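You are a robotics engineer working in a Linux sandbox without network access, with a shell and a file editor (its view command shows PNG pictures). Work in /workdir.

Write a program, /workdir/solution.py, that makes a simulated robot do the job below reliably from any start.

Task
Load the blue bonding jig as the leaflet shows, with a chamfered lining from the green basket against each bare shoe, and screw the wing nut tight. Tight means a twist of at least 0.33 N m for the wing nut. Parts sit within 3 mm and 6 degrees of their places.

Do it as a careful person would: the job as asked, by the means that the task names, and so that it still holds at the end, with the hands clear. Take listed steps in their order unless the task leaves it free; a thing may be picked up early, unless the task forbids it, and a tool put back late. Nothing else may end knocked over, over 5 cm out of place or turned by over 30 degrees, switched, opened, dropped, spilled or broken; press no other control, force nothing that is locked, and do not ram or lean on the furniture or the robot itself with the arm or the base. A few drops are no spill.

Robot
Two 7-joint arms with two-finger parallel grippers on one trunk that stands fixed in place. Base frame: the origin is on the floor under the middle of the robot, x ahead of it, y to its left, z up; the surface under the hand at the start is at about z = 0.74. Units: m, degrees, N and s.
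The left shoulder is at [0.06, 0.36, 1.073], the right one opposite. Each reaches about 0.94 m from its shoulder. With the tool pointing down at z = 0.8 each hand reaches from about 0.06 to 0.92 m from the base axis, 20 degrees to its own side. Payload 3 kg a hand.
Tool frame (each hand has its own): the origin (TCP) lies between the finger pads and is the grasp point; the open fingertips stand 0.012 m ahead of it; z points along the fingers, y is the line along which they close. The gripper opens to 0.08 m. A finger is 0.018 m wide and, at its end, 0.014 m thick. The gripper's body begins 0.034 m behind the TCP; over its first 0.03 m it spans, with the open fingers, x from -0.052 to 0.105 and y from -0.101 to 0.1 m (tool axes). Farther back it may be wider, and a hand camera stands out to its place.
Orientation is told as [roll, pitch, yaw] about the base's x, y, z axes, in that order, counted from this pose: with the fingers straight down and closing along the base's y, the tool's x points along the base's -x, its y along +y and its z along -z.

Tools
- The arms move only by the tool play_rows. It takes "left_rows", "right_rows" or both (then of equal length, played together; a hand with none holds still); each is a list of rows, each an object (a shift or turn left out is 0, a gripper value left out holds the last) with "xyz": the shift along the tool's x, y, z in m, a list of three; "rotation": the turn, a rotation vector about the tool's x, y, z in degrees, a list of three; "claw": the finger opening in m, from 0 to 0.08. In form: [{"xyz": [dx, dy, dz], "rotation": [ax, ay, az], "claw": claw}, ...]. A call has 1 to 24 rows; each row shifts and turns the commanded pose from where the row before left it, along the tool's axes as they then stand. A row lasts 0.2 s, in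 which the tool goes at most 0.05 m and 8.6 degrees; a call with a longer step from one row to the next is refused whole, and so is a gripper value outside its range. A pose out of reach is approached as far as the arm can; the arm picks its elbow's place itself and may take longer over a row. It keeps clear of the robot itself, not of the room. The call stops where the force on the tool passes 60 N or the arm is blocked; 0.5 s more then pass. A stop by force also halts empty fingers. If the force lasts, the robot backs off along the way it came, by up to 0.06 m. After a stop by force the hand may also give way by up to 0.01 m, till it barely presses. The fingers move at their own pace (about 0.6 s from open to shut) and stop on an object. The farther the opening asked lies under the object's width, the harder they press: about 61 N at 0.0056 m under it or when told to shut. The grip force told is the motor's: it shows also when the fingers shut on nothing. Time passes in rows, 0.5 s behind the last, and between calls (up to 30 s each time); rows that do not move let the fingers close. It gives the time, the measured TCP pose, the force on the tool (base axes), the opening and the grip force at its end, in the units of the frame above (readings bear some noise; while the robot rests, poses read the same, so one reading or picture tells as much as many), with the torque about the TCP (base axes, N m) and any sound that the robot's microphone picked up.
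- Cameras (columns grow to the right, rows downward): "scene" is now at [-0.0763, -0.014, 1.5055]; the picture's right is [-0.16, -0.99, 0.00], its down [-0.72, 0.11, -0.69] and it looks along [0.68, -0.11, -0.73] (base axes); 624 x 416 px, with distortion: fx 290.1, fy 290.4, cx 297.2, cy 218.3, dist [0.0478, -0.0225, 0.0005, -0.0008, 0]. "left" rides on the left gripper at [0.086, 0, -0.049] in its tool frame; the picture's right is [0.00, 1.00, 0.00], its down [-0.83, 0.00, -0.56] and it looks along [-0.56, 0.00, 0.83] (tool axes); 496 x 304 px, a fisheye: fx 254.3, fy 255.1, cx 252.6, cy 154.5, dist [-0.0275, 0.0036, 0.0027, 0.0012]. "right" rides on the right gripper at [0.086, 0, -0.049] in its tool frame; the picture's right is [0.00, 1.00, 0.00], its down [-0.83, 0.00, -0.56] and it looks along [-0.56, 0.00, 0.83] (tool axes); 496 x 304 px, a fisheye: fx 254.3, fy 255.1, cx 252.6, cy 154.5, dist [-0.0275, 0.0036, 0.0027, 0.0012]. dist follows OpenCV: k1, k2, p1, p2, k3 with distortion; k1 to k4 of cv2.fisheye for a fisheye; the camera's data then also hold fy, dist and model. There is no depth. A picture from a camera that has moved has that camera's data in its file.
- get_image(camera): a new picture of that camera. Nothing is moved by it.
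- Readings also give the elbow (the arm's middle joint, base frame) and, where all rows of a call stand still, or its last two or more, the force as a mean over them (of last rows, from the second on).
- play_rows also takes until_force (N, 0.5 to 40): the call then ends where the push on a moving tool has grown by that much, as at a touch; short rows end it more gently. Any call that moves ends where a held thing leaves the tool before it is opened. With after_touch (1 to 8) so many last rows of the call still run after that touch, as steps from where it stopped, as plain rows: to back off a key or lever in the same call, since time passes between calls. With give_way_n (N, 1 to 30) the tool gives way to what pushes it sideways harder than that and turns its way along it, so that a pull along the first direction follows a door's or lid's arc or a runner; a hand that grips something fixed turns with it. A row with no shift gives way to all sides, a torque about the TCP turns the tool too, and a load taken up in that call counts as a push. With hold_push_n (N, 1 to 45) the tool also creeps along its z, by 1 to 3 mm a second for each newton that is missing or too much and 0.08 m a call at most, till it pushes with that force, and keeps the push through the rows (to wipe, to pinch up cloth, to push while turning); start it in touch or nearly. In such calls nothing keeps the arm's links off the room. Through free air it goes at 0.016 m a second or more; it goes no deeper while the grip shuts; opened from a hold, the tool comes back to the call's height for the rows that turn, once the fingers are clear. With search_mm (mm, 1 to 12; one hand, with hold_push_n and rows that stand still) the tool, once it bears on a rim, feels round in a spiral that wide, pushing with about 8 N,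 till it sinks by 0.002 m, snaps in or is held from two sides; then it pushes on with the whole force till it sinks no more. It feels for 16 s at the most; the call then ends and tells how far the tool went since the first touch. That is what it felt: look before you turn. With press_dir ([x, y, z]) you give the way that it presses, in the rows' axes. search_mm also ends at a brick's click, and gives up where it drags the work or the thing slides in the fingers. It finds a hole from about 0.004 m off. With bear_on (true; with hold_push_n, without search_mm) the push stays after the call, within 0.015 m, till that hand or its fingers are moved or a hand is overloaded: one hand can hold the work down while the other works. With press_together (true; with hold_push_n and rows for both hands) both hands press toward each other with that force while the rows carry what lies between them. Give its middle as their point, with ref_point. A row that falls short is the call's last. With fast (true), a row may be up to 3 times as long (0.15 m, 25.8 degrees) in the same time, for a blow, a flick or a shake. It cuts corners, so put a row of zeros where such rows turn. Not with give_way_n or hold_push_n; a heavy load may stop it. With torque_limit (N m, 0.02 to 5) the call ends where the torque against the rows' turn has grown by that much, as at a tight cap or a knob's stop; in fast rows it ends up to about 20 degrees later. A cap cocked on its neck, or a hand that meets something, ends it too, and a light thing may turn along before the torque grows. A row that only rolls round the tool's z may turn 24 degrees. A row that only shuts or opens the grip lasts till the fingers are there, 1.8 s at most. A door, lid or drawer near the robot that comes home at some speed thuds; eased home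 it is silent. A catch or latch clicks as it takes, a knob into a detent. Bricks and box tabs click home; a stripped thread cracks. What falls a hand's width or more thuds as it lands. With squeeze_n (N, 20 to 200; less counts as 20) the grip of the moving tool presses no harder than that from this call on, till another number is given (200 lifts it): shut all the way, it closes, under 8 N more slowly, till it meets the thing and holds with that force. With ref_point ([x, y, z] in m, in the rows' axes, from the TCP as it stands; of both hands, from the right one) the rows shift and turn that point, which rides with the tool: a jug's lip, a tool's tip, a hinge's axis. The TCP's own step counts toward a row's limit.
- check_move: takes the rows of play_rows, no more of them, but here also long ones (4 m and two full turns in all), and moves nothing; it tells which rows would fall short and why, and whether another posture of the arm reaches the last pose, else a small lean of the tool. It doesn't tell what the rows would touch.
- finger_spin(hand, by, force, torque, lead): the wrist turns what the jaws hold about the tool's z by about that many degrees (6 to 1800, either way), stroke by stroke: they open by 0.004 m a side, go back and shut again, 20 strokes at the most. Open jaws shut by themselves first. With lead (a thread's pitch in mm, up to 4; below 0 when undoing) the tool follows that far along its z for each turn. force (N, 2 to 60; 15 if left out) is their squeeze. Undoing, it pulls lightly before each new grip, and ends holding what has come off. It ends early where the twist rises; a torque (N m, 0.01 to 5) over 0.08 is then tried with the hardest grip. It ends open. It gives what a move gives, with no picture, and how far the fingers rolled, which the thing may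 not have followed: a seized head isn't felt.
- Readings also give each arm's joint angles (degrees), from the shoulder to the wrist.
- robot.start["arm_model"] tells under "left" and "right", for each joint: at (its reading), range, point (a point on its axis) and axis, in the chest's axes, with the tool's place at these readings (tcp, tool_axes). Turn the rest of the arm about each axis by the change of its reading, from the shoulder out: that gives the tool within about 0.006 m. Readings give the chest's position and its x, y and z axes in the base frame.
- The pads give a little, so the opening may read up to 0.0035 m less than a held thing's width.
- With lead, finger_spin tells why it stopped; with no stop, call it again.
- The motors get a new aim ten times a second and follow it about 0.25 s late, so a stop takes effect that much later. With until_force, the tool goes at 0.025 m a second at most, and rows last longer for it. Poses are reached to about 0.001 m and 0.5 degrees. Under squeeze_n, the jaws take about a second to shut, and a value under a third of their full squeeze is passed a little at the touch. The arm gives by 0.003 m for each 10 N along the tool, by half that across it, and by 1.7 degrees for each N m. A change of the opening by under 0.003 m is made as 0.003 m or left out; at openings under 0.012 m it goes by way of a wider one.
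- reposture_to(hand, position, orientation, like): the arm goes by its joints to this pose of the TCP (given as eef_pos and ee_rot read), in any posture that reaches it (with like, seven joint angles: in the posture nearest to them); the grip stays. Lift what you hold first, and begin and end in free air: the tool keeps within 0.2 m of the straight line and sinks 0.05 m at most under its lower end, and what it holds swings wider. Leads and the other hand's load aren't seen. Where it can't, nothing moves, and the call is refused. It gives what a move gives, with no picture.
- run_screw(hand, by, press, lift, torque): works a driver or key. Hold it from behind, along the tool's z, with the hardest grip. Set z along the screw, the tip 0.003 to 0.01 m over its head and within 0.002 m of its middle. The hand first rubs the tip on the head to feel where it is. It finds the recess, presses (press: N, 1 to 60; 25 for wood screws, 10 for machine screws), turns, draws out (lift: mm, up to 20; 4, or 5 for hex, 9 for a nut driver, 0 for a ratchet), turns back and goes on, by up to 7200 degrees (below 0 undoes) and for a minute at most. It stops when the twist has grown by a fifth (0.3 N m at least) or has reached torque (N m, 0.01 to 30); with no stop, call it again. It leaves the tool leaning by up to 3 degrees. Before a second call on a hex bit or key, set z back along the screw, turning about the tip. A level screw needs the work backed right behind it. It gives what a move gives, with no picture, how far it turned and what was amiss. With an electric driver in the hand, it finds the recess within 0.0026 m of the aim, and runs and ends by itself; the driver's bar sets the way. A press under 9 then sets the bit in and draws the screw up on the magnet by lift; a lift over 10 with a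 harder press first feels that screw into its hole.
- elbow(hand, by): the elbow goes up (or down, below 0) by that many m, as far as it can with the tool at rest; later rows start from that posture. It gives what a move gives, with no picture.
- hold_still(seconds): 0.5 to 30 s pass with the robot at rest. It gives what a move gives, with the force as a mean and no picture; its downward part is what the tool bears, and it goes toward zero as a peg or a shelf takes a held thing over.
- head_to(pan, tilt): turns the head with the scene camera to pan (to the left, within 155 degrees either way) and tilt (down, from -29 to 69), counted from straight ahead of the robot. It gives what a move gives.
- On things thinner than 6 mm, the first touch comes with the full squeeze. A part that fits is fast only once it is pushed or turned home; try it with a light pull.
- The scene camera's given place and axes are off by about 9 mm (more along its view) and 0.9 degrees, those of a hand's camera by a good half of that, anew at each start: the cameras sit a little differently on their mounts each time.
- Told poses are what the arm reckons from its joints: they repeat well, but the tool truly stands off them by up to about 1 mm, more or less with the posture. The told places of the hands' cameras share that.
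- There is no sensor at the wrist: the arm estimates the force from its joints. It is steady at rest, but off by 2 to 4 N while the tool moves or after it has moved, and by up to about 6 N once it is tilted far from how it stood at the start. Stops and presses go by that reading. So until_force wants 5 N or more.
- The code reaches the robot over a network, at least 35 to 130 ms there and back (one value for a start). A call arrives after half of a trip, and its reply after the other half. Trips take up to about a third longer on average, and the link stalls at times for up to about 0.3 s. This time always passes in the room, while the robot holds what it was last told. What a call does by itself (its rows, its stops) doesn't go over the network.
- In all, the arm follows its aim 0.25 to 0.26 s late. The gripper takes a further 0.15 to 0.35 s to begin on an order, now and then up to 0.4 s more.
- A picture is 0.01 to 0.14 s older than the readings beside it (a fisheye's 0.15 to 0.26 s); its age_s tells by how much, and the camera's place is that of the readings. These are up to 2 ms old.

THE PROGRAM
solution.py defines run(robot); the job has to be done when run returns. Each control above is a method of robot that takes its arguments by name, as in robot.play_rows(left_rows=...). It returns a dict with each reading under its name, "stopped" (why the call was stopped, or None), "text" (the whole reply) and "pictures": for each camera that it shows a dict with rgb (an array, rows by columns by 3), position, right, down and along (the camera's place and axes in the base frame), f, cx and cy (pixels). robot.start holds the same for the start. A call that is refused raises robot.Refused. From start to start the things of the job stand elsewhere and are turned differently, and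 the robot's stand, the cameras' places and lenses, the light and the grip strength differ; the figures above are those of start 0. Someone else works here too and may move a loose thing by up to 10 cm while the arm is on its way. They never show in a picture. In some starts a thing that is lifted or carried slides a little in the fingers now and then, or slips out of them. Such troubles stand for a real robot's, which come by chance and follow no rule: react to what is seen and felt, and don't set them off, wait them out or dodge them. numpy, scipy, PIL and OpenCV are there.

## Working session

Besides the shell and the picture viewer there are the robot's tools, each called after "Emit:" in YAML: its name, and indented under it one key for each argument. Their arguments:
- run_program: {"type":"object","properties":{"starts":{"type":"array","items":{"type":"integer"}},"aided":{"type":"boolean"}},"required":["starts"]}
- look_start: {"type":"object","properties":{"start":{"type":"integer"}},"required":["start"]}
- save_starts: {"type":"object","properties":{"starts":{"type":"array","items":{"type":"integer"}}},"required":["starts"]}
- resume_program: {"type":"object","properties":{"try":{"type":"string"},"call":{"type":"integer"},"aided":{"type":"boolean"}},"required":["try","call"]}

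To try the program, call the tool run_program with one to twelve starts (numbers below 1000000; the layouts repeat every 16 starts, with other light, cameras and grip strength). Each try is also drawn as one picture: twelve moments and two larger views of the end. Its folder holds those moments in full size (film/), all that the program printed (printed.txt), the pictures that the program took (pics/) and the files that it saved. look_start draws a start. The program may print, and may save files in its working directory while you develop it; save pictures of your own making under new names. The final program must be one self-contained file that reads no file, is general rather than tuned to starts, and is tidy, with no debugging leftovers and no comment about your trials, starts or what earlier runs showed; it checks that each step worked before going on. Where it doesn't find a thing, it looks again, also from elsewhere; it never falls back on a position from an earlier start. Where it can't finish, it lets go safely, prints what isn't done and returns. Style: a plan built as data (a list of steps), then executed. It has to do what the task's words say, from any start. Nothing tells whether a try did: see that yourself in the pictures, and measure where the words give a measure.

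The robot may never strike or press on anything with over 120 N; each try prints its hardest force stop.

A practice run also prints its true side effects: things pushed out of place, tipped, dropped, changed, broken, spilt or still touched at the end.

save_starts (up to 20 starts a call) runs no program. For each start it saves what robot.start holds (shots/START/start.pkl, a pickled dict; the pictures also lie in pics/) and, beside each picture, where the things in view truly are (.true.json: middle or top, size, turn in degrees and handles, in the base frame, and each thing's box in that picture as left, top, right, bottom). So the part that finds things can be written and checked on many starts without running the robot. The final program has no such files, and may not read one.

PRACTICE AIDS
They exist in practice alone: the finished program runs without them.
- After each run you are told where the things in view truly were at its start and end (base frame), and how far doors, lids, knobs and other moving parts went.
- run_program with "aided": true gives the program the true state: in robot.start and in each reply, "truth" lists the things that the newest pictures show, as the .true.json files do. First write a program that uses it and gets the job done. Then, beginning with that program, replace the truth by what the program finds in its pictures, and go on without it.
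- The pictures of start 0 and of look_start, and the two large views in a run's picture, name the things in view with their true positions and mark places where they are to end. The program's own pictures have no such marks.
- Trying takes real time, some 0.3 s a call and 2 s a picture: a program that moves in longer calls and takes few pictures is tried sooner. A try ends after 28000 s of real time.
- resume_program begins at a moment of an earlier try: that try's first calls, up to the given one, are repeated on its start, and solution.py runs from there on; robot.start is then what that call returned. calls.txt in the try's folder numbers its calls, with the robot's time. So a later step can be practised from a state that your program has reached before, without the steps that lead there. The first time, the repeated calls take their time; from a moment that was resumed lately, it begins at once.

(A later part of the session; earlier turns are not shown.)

```bash
cd /workdir && mkdir -p bak/e && cp dev/p*.py bak/e/ && cat dev/ed.py && cat dev/p7_bench.py
```

```text
class F:
    def __init__(s,n): s.n='/workdir/dev/'+n; s.s=open(s.n).read()
    def __enter__(s): return s
    def __exit__(s,t,*a):
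        if t is None: open(s.n,'w').write(s.s)
    def rep(s,a,b):
        assert s.s.count(a)==1,(s.s.count(a),a); s.s=s.s.replace(a,b)
    def between(s,a,b,new):
        i=s.s.index(a); k=s.s.index(b,i) if b else len(s.s); s.s=s.s[:i]+new+s.s[k:]


# ---------------------------------------------------------------- what is known of the bench

TABLE_GUESS, BASKET_HEIGHT, SHOVE = 0.74, 76.0, 30.0
SURE, GOOD, FAIR = 1.45, 1.17, 0.92
RIM_INSIDE, RIM_OUTSIDE = (0.137, 0.090), (0.149, 0.102)
BASKET_WALLS = MM * np.vstack(
    [np.c_[wall, np.full(len(wall), z)] for z in (10, 25, 40, 55, 66, 76)
     for wall in [np.vstack(rounded(116 + z * 0.32, 70 + z * 0.3, 25))[::7]]]
    + [np.c_[rim, np.full(len(rim), z)] for z in (66, 76) for rim in [np.vstack(rounded(147, 100, 28))[::7]]])


def level(pose):
    return shift(*pose[:3, 3]) @ turn(z=heading(pose))


def misfit(kind, pose, wanted):
    """How far a part is from a pose: the distance of its middle (mm) and the angle (degrees) that matters."""
    off = inv(wanted) @ pose
    angle = np.hypot(lean(off), wrap(heading(off), kind.period) if kind.period else 0)
    return np.linalg.norm(carry(off, kind.shape.middle) - kind.shape.middle) / MM, angle


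class Bench:
    """The jig, the table, the parts on both, and the other things that the hands must keep off."""

    def __init__(self):
        self.jig, self.table, self.basket, self.rest = None, TABLE_GUESS, None, None
        self.boards, self.loose, self.placed = [], [], []
        self.ground = []            # places that are known to be on the table
        self.tilted = []            # the poses other than upright at which the part in work has been set down
        self.astray = None          # a part that has left its known place, where it was last seen or felt

    # ------------------------------------------------------------ room

    def set_jig(self, pose):
        self.jig, self.table = level(pose), pose[2, 3] - (PLATE_THICK + 0.4) * MM

    def from_stud(self, points):
        return np.linalg.norm(points[..., :2] - self.jig[:2, 3], axis=-1)

    def bodies(self, without=None):
        """What may hide a thing from a camera."""
        return [(JIG, self.jig)] + [part.body for part in self.placed + self.loose if part is not without]

    def clouds(self, without=None, margin=0.0):
        """What a hand must keep off, each with its margin; the jig with its load comes last."""
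        clouds = [(board, 12.0) for board in self.boards]
        if self.basket:
            clouds.append((carry(self.basket.pose, BASKET_WALLS), 4.0))
        if self.rest is not None:
            clouds.append((carry(self.rest, REST.cloud), 0.7))
        clouds += [(p.cloud, 1.5) for p in self.loose if p is not without]
        work = [carry(self.jig, JIG.cloud)] + [p.cloud for p in self.placed if p is not without]
        return [(points, max(least, margin)) for points, least in clouds + [(np.vstack(work), 0.7)]]

    def floor(self, point):
        """The height of the table or, within the basket, of its bottom."""
        return self.table + BASKET_FLOOR * MM * self.in_basket(point)

    def table_cost(self, tool, boxes):
        """What it costs to have the hand this low; infinite where it comes too close to the table."""
        body = (lowest(tool, BODY_BOXES) - self.table) / MM
        return 0.1 * max(45 - body, 0) if body > 8 and lowest(tool, boxes) > self.floor(tool[:3, 3]) + MM else np.inf

    def in_basket(self, points, half=(0.122, 0.076)):
        return np.all(np.abs(carry(inv(self.basket.pose), points)[..., :2]) < half, -1)

    def screened(self, points, eye):
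        """The share of the points that the basket's wall hides from an eye."""
        heights = points[..., 2:]
        at_rim = points + (eye - points) * np.clip((self.table + BASKET_HEIGHT * MM - heights) / (eye[2] - heights), 0, 1)
        return np.mean(np.where(self.in_basket(points), ~self.in_basket(at_rim, RIM_INSIDE), self.in_basket(at_rim, RIM_OUTSIDE)))

    def behind_boards(self, point):
        return any(cKDTree(board[:, :2]).query(point[:2])[0] < 0.02 or
                   np.cross(board[-1] - board[0], point - board[0])[2] > 0 for board in
                   (b[b[:, 2] < self.table + MM] for b in self.boards))

    def spots_round(self, place):
        """Spots on the table to look at, those nearest to a place first."""
        spots = np.r_[place[:2], self.table] + grid(450, 450, 0, step=150)
        return [spot for spot in sorted(spots, key=lambda spot: np.linalg.norm(spot - place) + 0.1 * self.from_stud(spot))
                if self.from_stud(spot) < 0.55 and not self.behind_boards(spot)]

    def free_seats(self, kind, seats):
        """The seats that hold no part of this kind yet, those next to the basket first."""
        seats = [self.jig @ seat for seat in seats]
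        seats = [seat for seat in seats if all(misfit(kind, p.pose, seat)[0] > 15 for p in self.placed if p.kind is kind)]
        return sorted(seats, key=lambda seat: np.linalg.norm(carry(seat, kind.shape.middle) - self.basket.middle))

    def free_places(self, part):
        """Lists of poses at which a part could be set down, well inside the table and clear of other things."""
        kind, hollows = part.kind, [carry(self.basket.pose, grid(100, 60, 0, step=20)), *(p.middle for p in self.known(RINGS))]
        taken = cKDTree(np.vstack([points for points, _ in self.clouds(without=part)] + hollows)[:, :2])
        ground = np.vstack([*self.ground, carry(self.jig, JIG.points), carry(self.basket.pose, BASKET_WALLS)])
        hull = cv2.convexHull(ground[:, :2].astype(np.float32))
        spots = np.r_[self.jig[:2, 3], self.table] + grid(240, 240, 0, step=15)
        inland = np.array([cv2.pointPolygonTest(hull, tuple(spot[:2]), True) for spot in spots])
        room = taken.query(spots[:, :2])[0] - np.linalg.norm(kind.shape.points - kind.shape.middle, axis=1).max()
        merit = np.minimum(room, 0.06) + 0.6 * np.minimum(inland, 0.05) - 0.2 * self.from_stud(spots)
        merit[(room < 0.008) | (inland < -0.01) | (self.from_stud(spots) > 0.24)] = -np.inf
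        best = []
        while len(best) < 3 and np.isfinite(merit.max()):
            best.append(spots[merit.argmax()])
            merit[np.linalg.norm(spots - best[-1], axis=1) < 0.09] = -np.inf
        for tilt, spot in itertools.product([UPRIGHT, *kind.tilts], best):
            poses = [shift(*spot) @ kind.lying(turned) for turned in kind.headings(tilt, 30)]
            yield [pose for pose in poses if abs(pose[0, 2]) < 0.6 and not any(np.allclose(pose[:3, :3], used[:3, :3]) for used in self.tilted)]

    def ways_out(self, part):
        """Pushes that give a part more room: for each its cost, a place behind the part for a fingertip, and the shift."""
        others, cloud = cKDTree(np.vstack([points for points, _ in self.clouds(without=part)])), part.cloud
        inland = self.basket.middle if self.in_basket(part.middle) else self.jig[:3, 3]
        for angle in range(0, 360, 30):
            way = turn(z=angle)[:3, 0] * MM
            room = [others.query(cloud + 2 * MM * UP + by * way)[0].min() / MM for by in np.linspace(0, SHOVE, 5)]
            if min(room) > min(room[0], 3) - 1:
                ahead, aside, _ = carry(turn(z=-angle), cloud - part.middle).T / MM
                behind = part.middle + (ahead[abs(aside) < 14].min() - 17) * way
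                cost = 0.4 * max(45 - room[-1], 0) + 250 * np.linalg.norm((part.middle + SHOVE * way - inland)[:2])
                for share in (0.35, 0.75):
                    yield cost + 8 * share, (*behind[:2], cloud[:, 2].min() + share * np.ptp(cloud[:, 2])), SHOVE * way

    # ------------------------------------------------------------ parts that lie about

    def known(self, kind):
        if kind is BASKETS:
            return [self.basket] if self.basket.quality else []
        return [part for part in self.loose if part.kind is kind]

    def lose(self, part):
        self.loose.remove(part)
        self.astray = replace(part)

    def can_lie(self, part):
        """Whether a part touches the table, the jig or another part, without being sunk into the first two."""
        cloud = part.cloud
        over_table = cloud[:, 2].min() - self.table
        if over_table < -5 * MM or np.mean(JIG.holds(carry(inv(self.jig), cloud + 4 * MM * UP))) > 0.04:
            return False
        return over_table < 6 * MM or cKDTree(np.vstack([points for points, _ in self.clouds()])).query(cloud)[0].min() < 6 * MM

    def judge(self, view, part, match, others):
        """The quality of a part's fit, which is 0 if too little shows or its hue is wrong."""
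        kind = part.kind
        thing, ground = colours(view, *part.body, others)
        standing_out = np.dot(kind.tint, thing - ground)
        too_pale = kind.hues != GREY and standing_out < 0.25 * any(kind.tint)
        if match.count < 0.35 * len(kind.shape.points) or not has_hue(thing, kind.hues) or too_pale:
            return 0.0
        outline = best_shift([view], kind.shape, [part.pose], np.zeros((1, 3)), others)[0]
        return match.support() + outline + 0.5 * np.clip(standing_out, 0, 1)

    def fit(self, views, guess, others, reaches):
        """Fit a part in some views, also trying the poses that it is easily mistaken for."""
        kind, shape = guess.kind, guess.kind.shape
        support = lambda pose: np.mean([Match(v, v.pose, shape, pose, [*others, *v.fingers], 2.0).support() for v in views])
        pose, matches = refine_in_all(views, *guess.body, others, guess.freedom, reaches)
        if kind.lookalikes and (first := support(pose)) > 0.4:
            other = max((pose @ change for change in kind.lookalikes), key=support)
            if support(other) > first + 0.02 * (kind is SHOES):
                pose, matches = refine_in_all(views, shape, other, others, guess.freedom, (2, 1.5))
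        part = replace(guess, pose=pose)
        part.quality = np.mean(sorted(self.judge(view, part, match, others) for view, match in zip(views, matches))[-2:])
        return part

    def examine(self, view, guess, span, others):
        """Fit a part within span (mm) of a guess."""
        turns = (0, -6, 6, -12, 12) if guess.kind.period and guess.kind is not BASKETS else (0,)
        pose = best_shift([view], guess.kind.shape, [about(guess.middle, turn(z=a)) @ guess.pose for a in turns],
                          grid(span, span, 0, step=span / 8), others)[1]
        return self.fit([view], replace(guess, pose=pose), others, (3, 2, 1.5))

    def notice(self, view, kind):
        """Add the parts of this kind that a view shows standing on the table or in the basket."""
        centre = view.pose[:3, 3] + view.pose[:3, 2] * (self.table - view.pose[2, 3]) / view.pose[2, 2]
        area = Map(centre, 0.27, 0.004 if kind is BASKETS else 0.0015)
        yaws = np.arange(0, kind.period, {LININGS: 7.5, SHOES: 7.5, BASKETS: 3}.get(kind, 15)) if kind.period else [0]
        for floor in kind.floors:
            for pose in scan(view, area, kind.shape, kind.tint, self.table + floor * MM, yaws,
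                             {LININGS: 7, SHOES: 5, BASKETS: 1}.get(kind, 3)):
                guess = Part(kind, pose)
                if kind is LININGS and not self.in_basket(guess.middle):
                    continue
                part = self.examine(view, guess, 12, [])
                if part.quality > GOOD and np.linalg.norm(part.middle - view.pose[:3, 3]) < 0.42:
                    rest = self.rest_in([view], part.middle, 4, [part.body]) if kind is WASHERS and floor else None
                    part.quality += 0.3 * (rest is not None)
                    self.add(part)
                    if rest is not None and part in self.loose:
                        self.rest = rest
                        return

    def notice_fallen(self, views, spot):
        """Add the part that has gone astray if the views show it near a spot, whichever way up and whatever on."""
        kind, others, found = self.astray.kind, self.bodies(), []
        space, quality = Space(views, spot, others, kind.hues), lambda part: part.quality

        def try_at(pose):
            part = self.fit(views, Part(kind, pose, tumbled=True), others, (4, 3, 2, 1.5))
            if all(np.linalg.norm(part.middle - p.middle) > 0.012 for p in self.placed + self.loose if p.kind is kind):
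                found.append(part)

        for leanings in ([UPRIGHT], *([turn(*polar(angle, way)) for way in range(0, 360, 60)] for angle in (18, 38))):
            first = len(found)
            for tilt in (UPRIGHT, *kind.rests):
                poses = [kind.lying(turned) for leaning in leanings for turned in kind.headings(leaning @ tilt, 10)]
                places = [place for pose in poses for place in space.best_places(kind.shape, pose, 4 if len(poses) == 1 else 1)]
                for _, pose in sorted(places, key=lambda place: -place[0])[:4]:
                    try_at(pose)
            for part in sorted(found[first:], key=quality)[-2:]:
                if 0.5 < part.quality < SURE:
                    try_at(best_turn(views, *part.body, (12, 8, 8, 5, 5, 3), grid(3, 3, 3, step=1.5), others))
            part = max(filter(self.can_lie, found), key=quality, default=None)
            print("DBG fallen", *(f"{p.quality:.2f} {(p.middle / MM).round()} {lean(p.pose):.0f}{'' if self.can_lie(p) else '!'};" for p in sorted(found, key=lambda p: -p.quality)[:3]))
            if part and part.quality > SURE:
                break
        if part and part.quality > GOOD:
            self.add(self.settled(part))

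    def settled(self, part):
        """A part that is seen to lie on the bare floor, at just the tilt that it must have there; any other as it is."""
        kind, floor = part.kind, self.floor(part.middle)
        for rest, pose in itertools.product((UPRIGHT, *kind.rests), kind.spun(part.pose)):
            up = pose[:3, :3] @ rest[2, :3]
            if up[2] > np.cos(np.radians(4.5)) and part.cloud[:, 2].min() < floor + 1.2 * MM:
                turned = turn(*np.degrees(np.cross(up, UP))) @ pose
                return Part(kind, shift(*part.middle[:2], floor) @ kind.lying(turned), part.quality)
        return part

    def add(self, part):
        """Keep a sighting, unless a better one or the loaded jig has its place."""
        if part.kind is BASKETS:
            self.basket = part
            return
        rivals = [other for other in self.loose
                  if max(other.overlap(part), part.overlap(other)) > (0.5 if part.tumbled or other.tumbled else 0.2)]
        rank = lambda p: p.quality + 0.45 * (p.kind is CONES)        # the cone's top looks like the washer
        on_plate = np.abs(carry(inv(self.jig), part.middle)[:2]).max() < PLATE * MM
        if all(rank(other) < rank(part) for other in rivals) and (part.tumbled or not on_plate):
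            self.loose = [other for other in self.loose if other not in rivals] + [part]
            self.ground.append(part.middle)
            if self.astray and self.astray.kind is part.kind and all(other.kind is not part.kind for other in rivals):
                self.astray = None

    def rest_in(self, views, place, span, others, otherwise=None):
        """The pose of the washer's rest, if the views show it within span (mm) of a place."""
        poses = [shift(*place[:2], self.table) @ turn(z=yaw) for yaw in range(0, 180, 6)]
        pose = best_shift(views, REST, poses, grid(span, span, 0, step=2), others, blur=1.5)[1]
        pose, matches = refine_in_all(views, REST, pose, others, [2, 2, 0.4, 0.01, 0.01, 3], (3, 2, 1.5))
        return pose if np.mean([match.support() for match in matches]) > 0.52 else otherwise

    def look_again(self, view, part):
        """Bring a part's pose up to date; returns whether it is still there."""
        kind = part.kind
        seen = self.examine(view, part, 10, self.bodies(without=part))
        print("DBG again", kind.name, round(seen.quality, 2), as_six(inv(part.pose) @ seen.pose))
        if seen.quality < FAIR:
            self.lose(part)
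            return False
        part.pose, part.quality = seen.pose, seen.quality
        if kind is WASHERS and part.middle[2] > self.table + 10 * MM:
            self.rest = self.rest_in([view], part.middle, 4, [part.body], self.rest)
        for other in self.loose:
            if other is not part and np.linalg.norm(other.middle - part.middle) < 0.05:
                seen = self.examine(view, other, 6, self.bodies(without=other))
                other.pose = seen.pose if seen.quality > GOOD else other.pose
        return True

    def look_closely(self, view, part):
        """Fit a part once more, just before the grip; returns whether it is still there, as far as can be seen."""
        if self.screened(part.cloud, view.pose[:3, 3]) > 0.25:
            return True
        pose, match = refine(view, *part.body, self.bodies(without=part), np.minimum(part.freedom, 1), (7, 5, 3, 2, 1.5))
        print("DBG close", round(match.support(), 2), match.count, as_six(inv(part.pose) @ pose))
        if match.support() > 0.5:
            part.pose = pose
        return match.support() > 0.4

    # ------------------------------------------------------------ parts in the hand and on the jig

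    def jig_in(self, view, others):
        """The jig as this view has it, which takes up the arm's error at this pose."""
        others = [part.body for part in self.placed + self.loose] + others
        pose, match = refine(view, JIG, self.jig, others, [1.0, 1.0, 0.5, 0.15, 0.15, 0.3], (4, 3, 2, 1.5))
        return pose if match.count > 150 and match.support() > 0.45 else self.jig

    def held_in(self, view, kind, grip):
        """The pose in the tool of a part that may have slid or turned in its grip; None if it is not seen there."""
        shape, tool, others = kind.shape, view.tool, self.bodies()
        pad, gripped = tool @ shift(z=8 * MM), tool @ inv(grip.pose)
        slid = lambda x, pose: pad @ nudge(x) @ inv(pad) @ pose

        def fitted(start, doubt):
            x, (match,) = fit_edges(lambda x: [(view, view.pose, shape, slid(x, start), others + view.fingers)],
                                    [0.7, 0.4, 0.7, 1.5, 2.0, 1.5], (4, 3, 2, 1.5))
            sideways = as_six(inv(pad) @ slid(x, start) @ inv(gripped) @ pad)[0]
            print("DBG held", round(match.support(), 2), match.count, as_six(inv(pad) @ slid(x, start) @ inv(gripped) @ pad))
            return match.support() - doubt * (1 + abs(sideways)), slid(x, start)

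        overhang = carry(inv(grip.pose), shape.middle)[1]
        sags = np.sign(overhang) * np.arange(0, 19, 2) if abs(overhang) > 0.03 else [0]
        fits = [fitted(gripped, 0)]
        for twist in (0, 4, -4, 8, -8):
            poses = [slid([0, 0, 0, sag, swing, twist], gripped) for sag in sags for swing in (0, -3, 3, -6, 6, -10, 10, -18, 18)]
            pose = best_shift([view], shape, poses, (grid(2, 1, 4) + 3 * MM * UP) @ tool[:3, :3].T, others)[1]
            fits.append(fitted(pose, 0.05))
            if max(support for support, _ in fits) > 0.76:
                break
            fits.append(fitted(best_turn([view], shape, pose, (4, 3, 2, 1), grid(1, 1, 1) @ tool[:3, :3].T, others), 0.05))
        support, pose = max(fits, key=lambda fit: fit[0])
        return inv(tool) @ pose if support > 0.4 else None

    def seated_in(self, view, kind, seat):
        """The part near a seat as a view shows it, and how far it is from that seat."""
        others = self.bodies()
        if kind is NUTS:
            turned = best_shift([view], NUT, [seat @ turn(z=a) for a in range(0, 180, 4)], grid(2, 2, 2), others, blur=1.5)[1]
            seat = seat @ turn(z=heading(inv(seat) @ turned))
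        error = level(self.jig_in(view, [(kind.shape, seat)])) @ inv(self.jig)
        view.pose = inv(error) @ view.pose
        fits = []
        for start in (seat, best_shift([view], kind.shape, [seat], grid(4, 4, 6) + 5 * MM * UP, others)[1]):
            pose, match = refine(view, kind.shape, start, others, [1.5, 1.5, 1.5, 2, 2, 2 if kind.period else 0.01], (4, 3, 2, 1.5))
            fits.append(Part(kind, pose, match.support(), tumbled=True))
        part = max(fits, key=lambda fit: fit.quality + 0.03 * (fit is fits[0]))
        return part, misfit(kind, part.pose, seat)
```

```bash
cd /workdir && grep -n -B2 -A2 '.\{121,\}' dev/p[1-5]*.py | grep -v DBG
```

```text
dev/p2_models.py-20-LINING = Shape([Prism([arc(54.2, -29.3, 29.3), line(polar(54.2, 29.3), polar(51.8, 34.6)),
dev/p2_models.py-21-                       line(polar(51.8, 34.6), polar(50, 34.6)), arc(50, 34.6, -34.6),
dev/p2_models.py:22:                       line(polar(50, -34.6), polar(51.8, -34.6)), line(polar(51.8, -34.6), polar(54.2, -29.3))], 0, 19.2)])
dev/p2_models.py-23-CONE = Shape([Lathe([(5.4, 0), (19.8, 0), (25.0, 13.0), (28.7, 13.0), (28.7, 16.0), (14.9, 17.0), (14.9, 25.9),
dev/p2_models.py-24-                     (5.4, 25.9)])])
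--
dev/p4_find.py-128-
dev/p4_find.py-129-class Space:
dev/p4_find.py:130:    """The room over a piece of the table, with the edges of a hue that some views show there and no known body explains."""
dev/p4_find.py-131-    CELL, HALF, RISE, BORDER, WAYS = 0.002, 60, 17, 34, polar(1, np.arange(0, 360, 45))
dev/p4_find.py-132-
--
dev/p4_find.py-159-            points, wanted = expected_edges(view, shape, pose, [], 100)
dev/p4_find.py-160-            tried += len(points)
dev/p4_find.py:161:            for (z, y, x), way in zip(self.index(points) - [0, self.HALF, self.HALF], np.argmax(wanted @ self.WAYS.T, 1)):
dev/p4_find.py-162-                scores += edges[way][z:z + self.RISE:2, y:y + wide, x:x + wide]
dev/p4_find.py-163-        for _ in range(count):
--
dev/p4_find.py-220-    rough = solve(lambda mount: as_six(mount) / [20, 20, 30, 4, 4, 4])[0]
dev/p4_find.py-221-    x = fit_edges(lambda x: [(view, view.told @ rough, FINGER, view.tool @ nudge(x) @ inv(view.tool) @ finger, [])
dev/p4_find.py:222:                             for view in views for _, finger in view.fingers], [1, 1, 2, 0.4, 0.4, 1], (8, 6, 4, 3, 2, 1.5))[0]
dev/p4_find.py-223-    camera = inv(views[0].tool) @ views[0].told
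dev/p4_find.py-224-    return solve(lambda mount: as_six(camera @ mount @ inv(camera @ rough) @ nudge(x)) * [4, 4, 4, 1.5, 1.5, 4])
--
dev/p5_hand.py-5-DOWN = turn(y=180)
dev/p5_hand.py-6-FINGERTIP, OPEN = 12.0, 80.0
dev/p5_hand.py:7:FINGER_BOXES = np.array([[(-9, 0, -4), (9, 14, 12)], [(-10, 6, -13), (10, 21, -4)], [(-10.5, 11, -36), (10.5, 26, -13)]])
dev/p5_hand.py-8-BODY_BOXES = MM * np.array([[(-19, -102, -116), (19, 102, -34)], [(-31, -80, -105), (31, 80, -70)],
dev/p5_hand.py-9-                            [(-53, -18, -82), (-28, 18, -44)], [(72, -14, -84), (110, 14, -49)],
--
dev/p5_hand.py-124-        if pose[2, 2] > -0.55 + 0.01 * slack:
dev/p5_hand.py-125-            return np.inf
dev/p5_hand.py:126:        (stretch, bend), twist, across = self.posture(pose), abs(self.twist(pose)), -self.sign * self.bearing(pose[:3, 3])
dev/p5_hand.py-127-        if max(225 - stretch / MM, stretch / MM - 708, twist - 170, 2 * (across - 60), -24 - bend) > slack:
dev/p5_hand.py-128-            return np.inf
--
dev/p5_hand.py-148-            free = self.twist(goal) - self.twist(start) + self.bearing(goal[:3, 3]) - self.bearing(start[:3, 3])
dev/p5_hand.py-149-            swing += 360 * round((free - swing) / 360)
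dev/p5_hand.py:150:        count = int(max(np.linalg.norm(way) / (stride * MM), (abs(swing) + np.linalg.norm(end_tilt - tilt)) / SWING)) + 1
dev/p5_hand.py-151-        return [shift(*(start[:3, 3] + part * way)) @ turn(z=yaw + part * swing)
dev/p5_hand.py-152-                @ turn(*(tilt + part * (end_tilt - tilt))) @ DOWN for part in np.arange(1, count + 1) / count]
```

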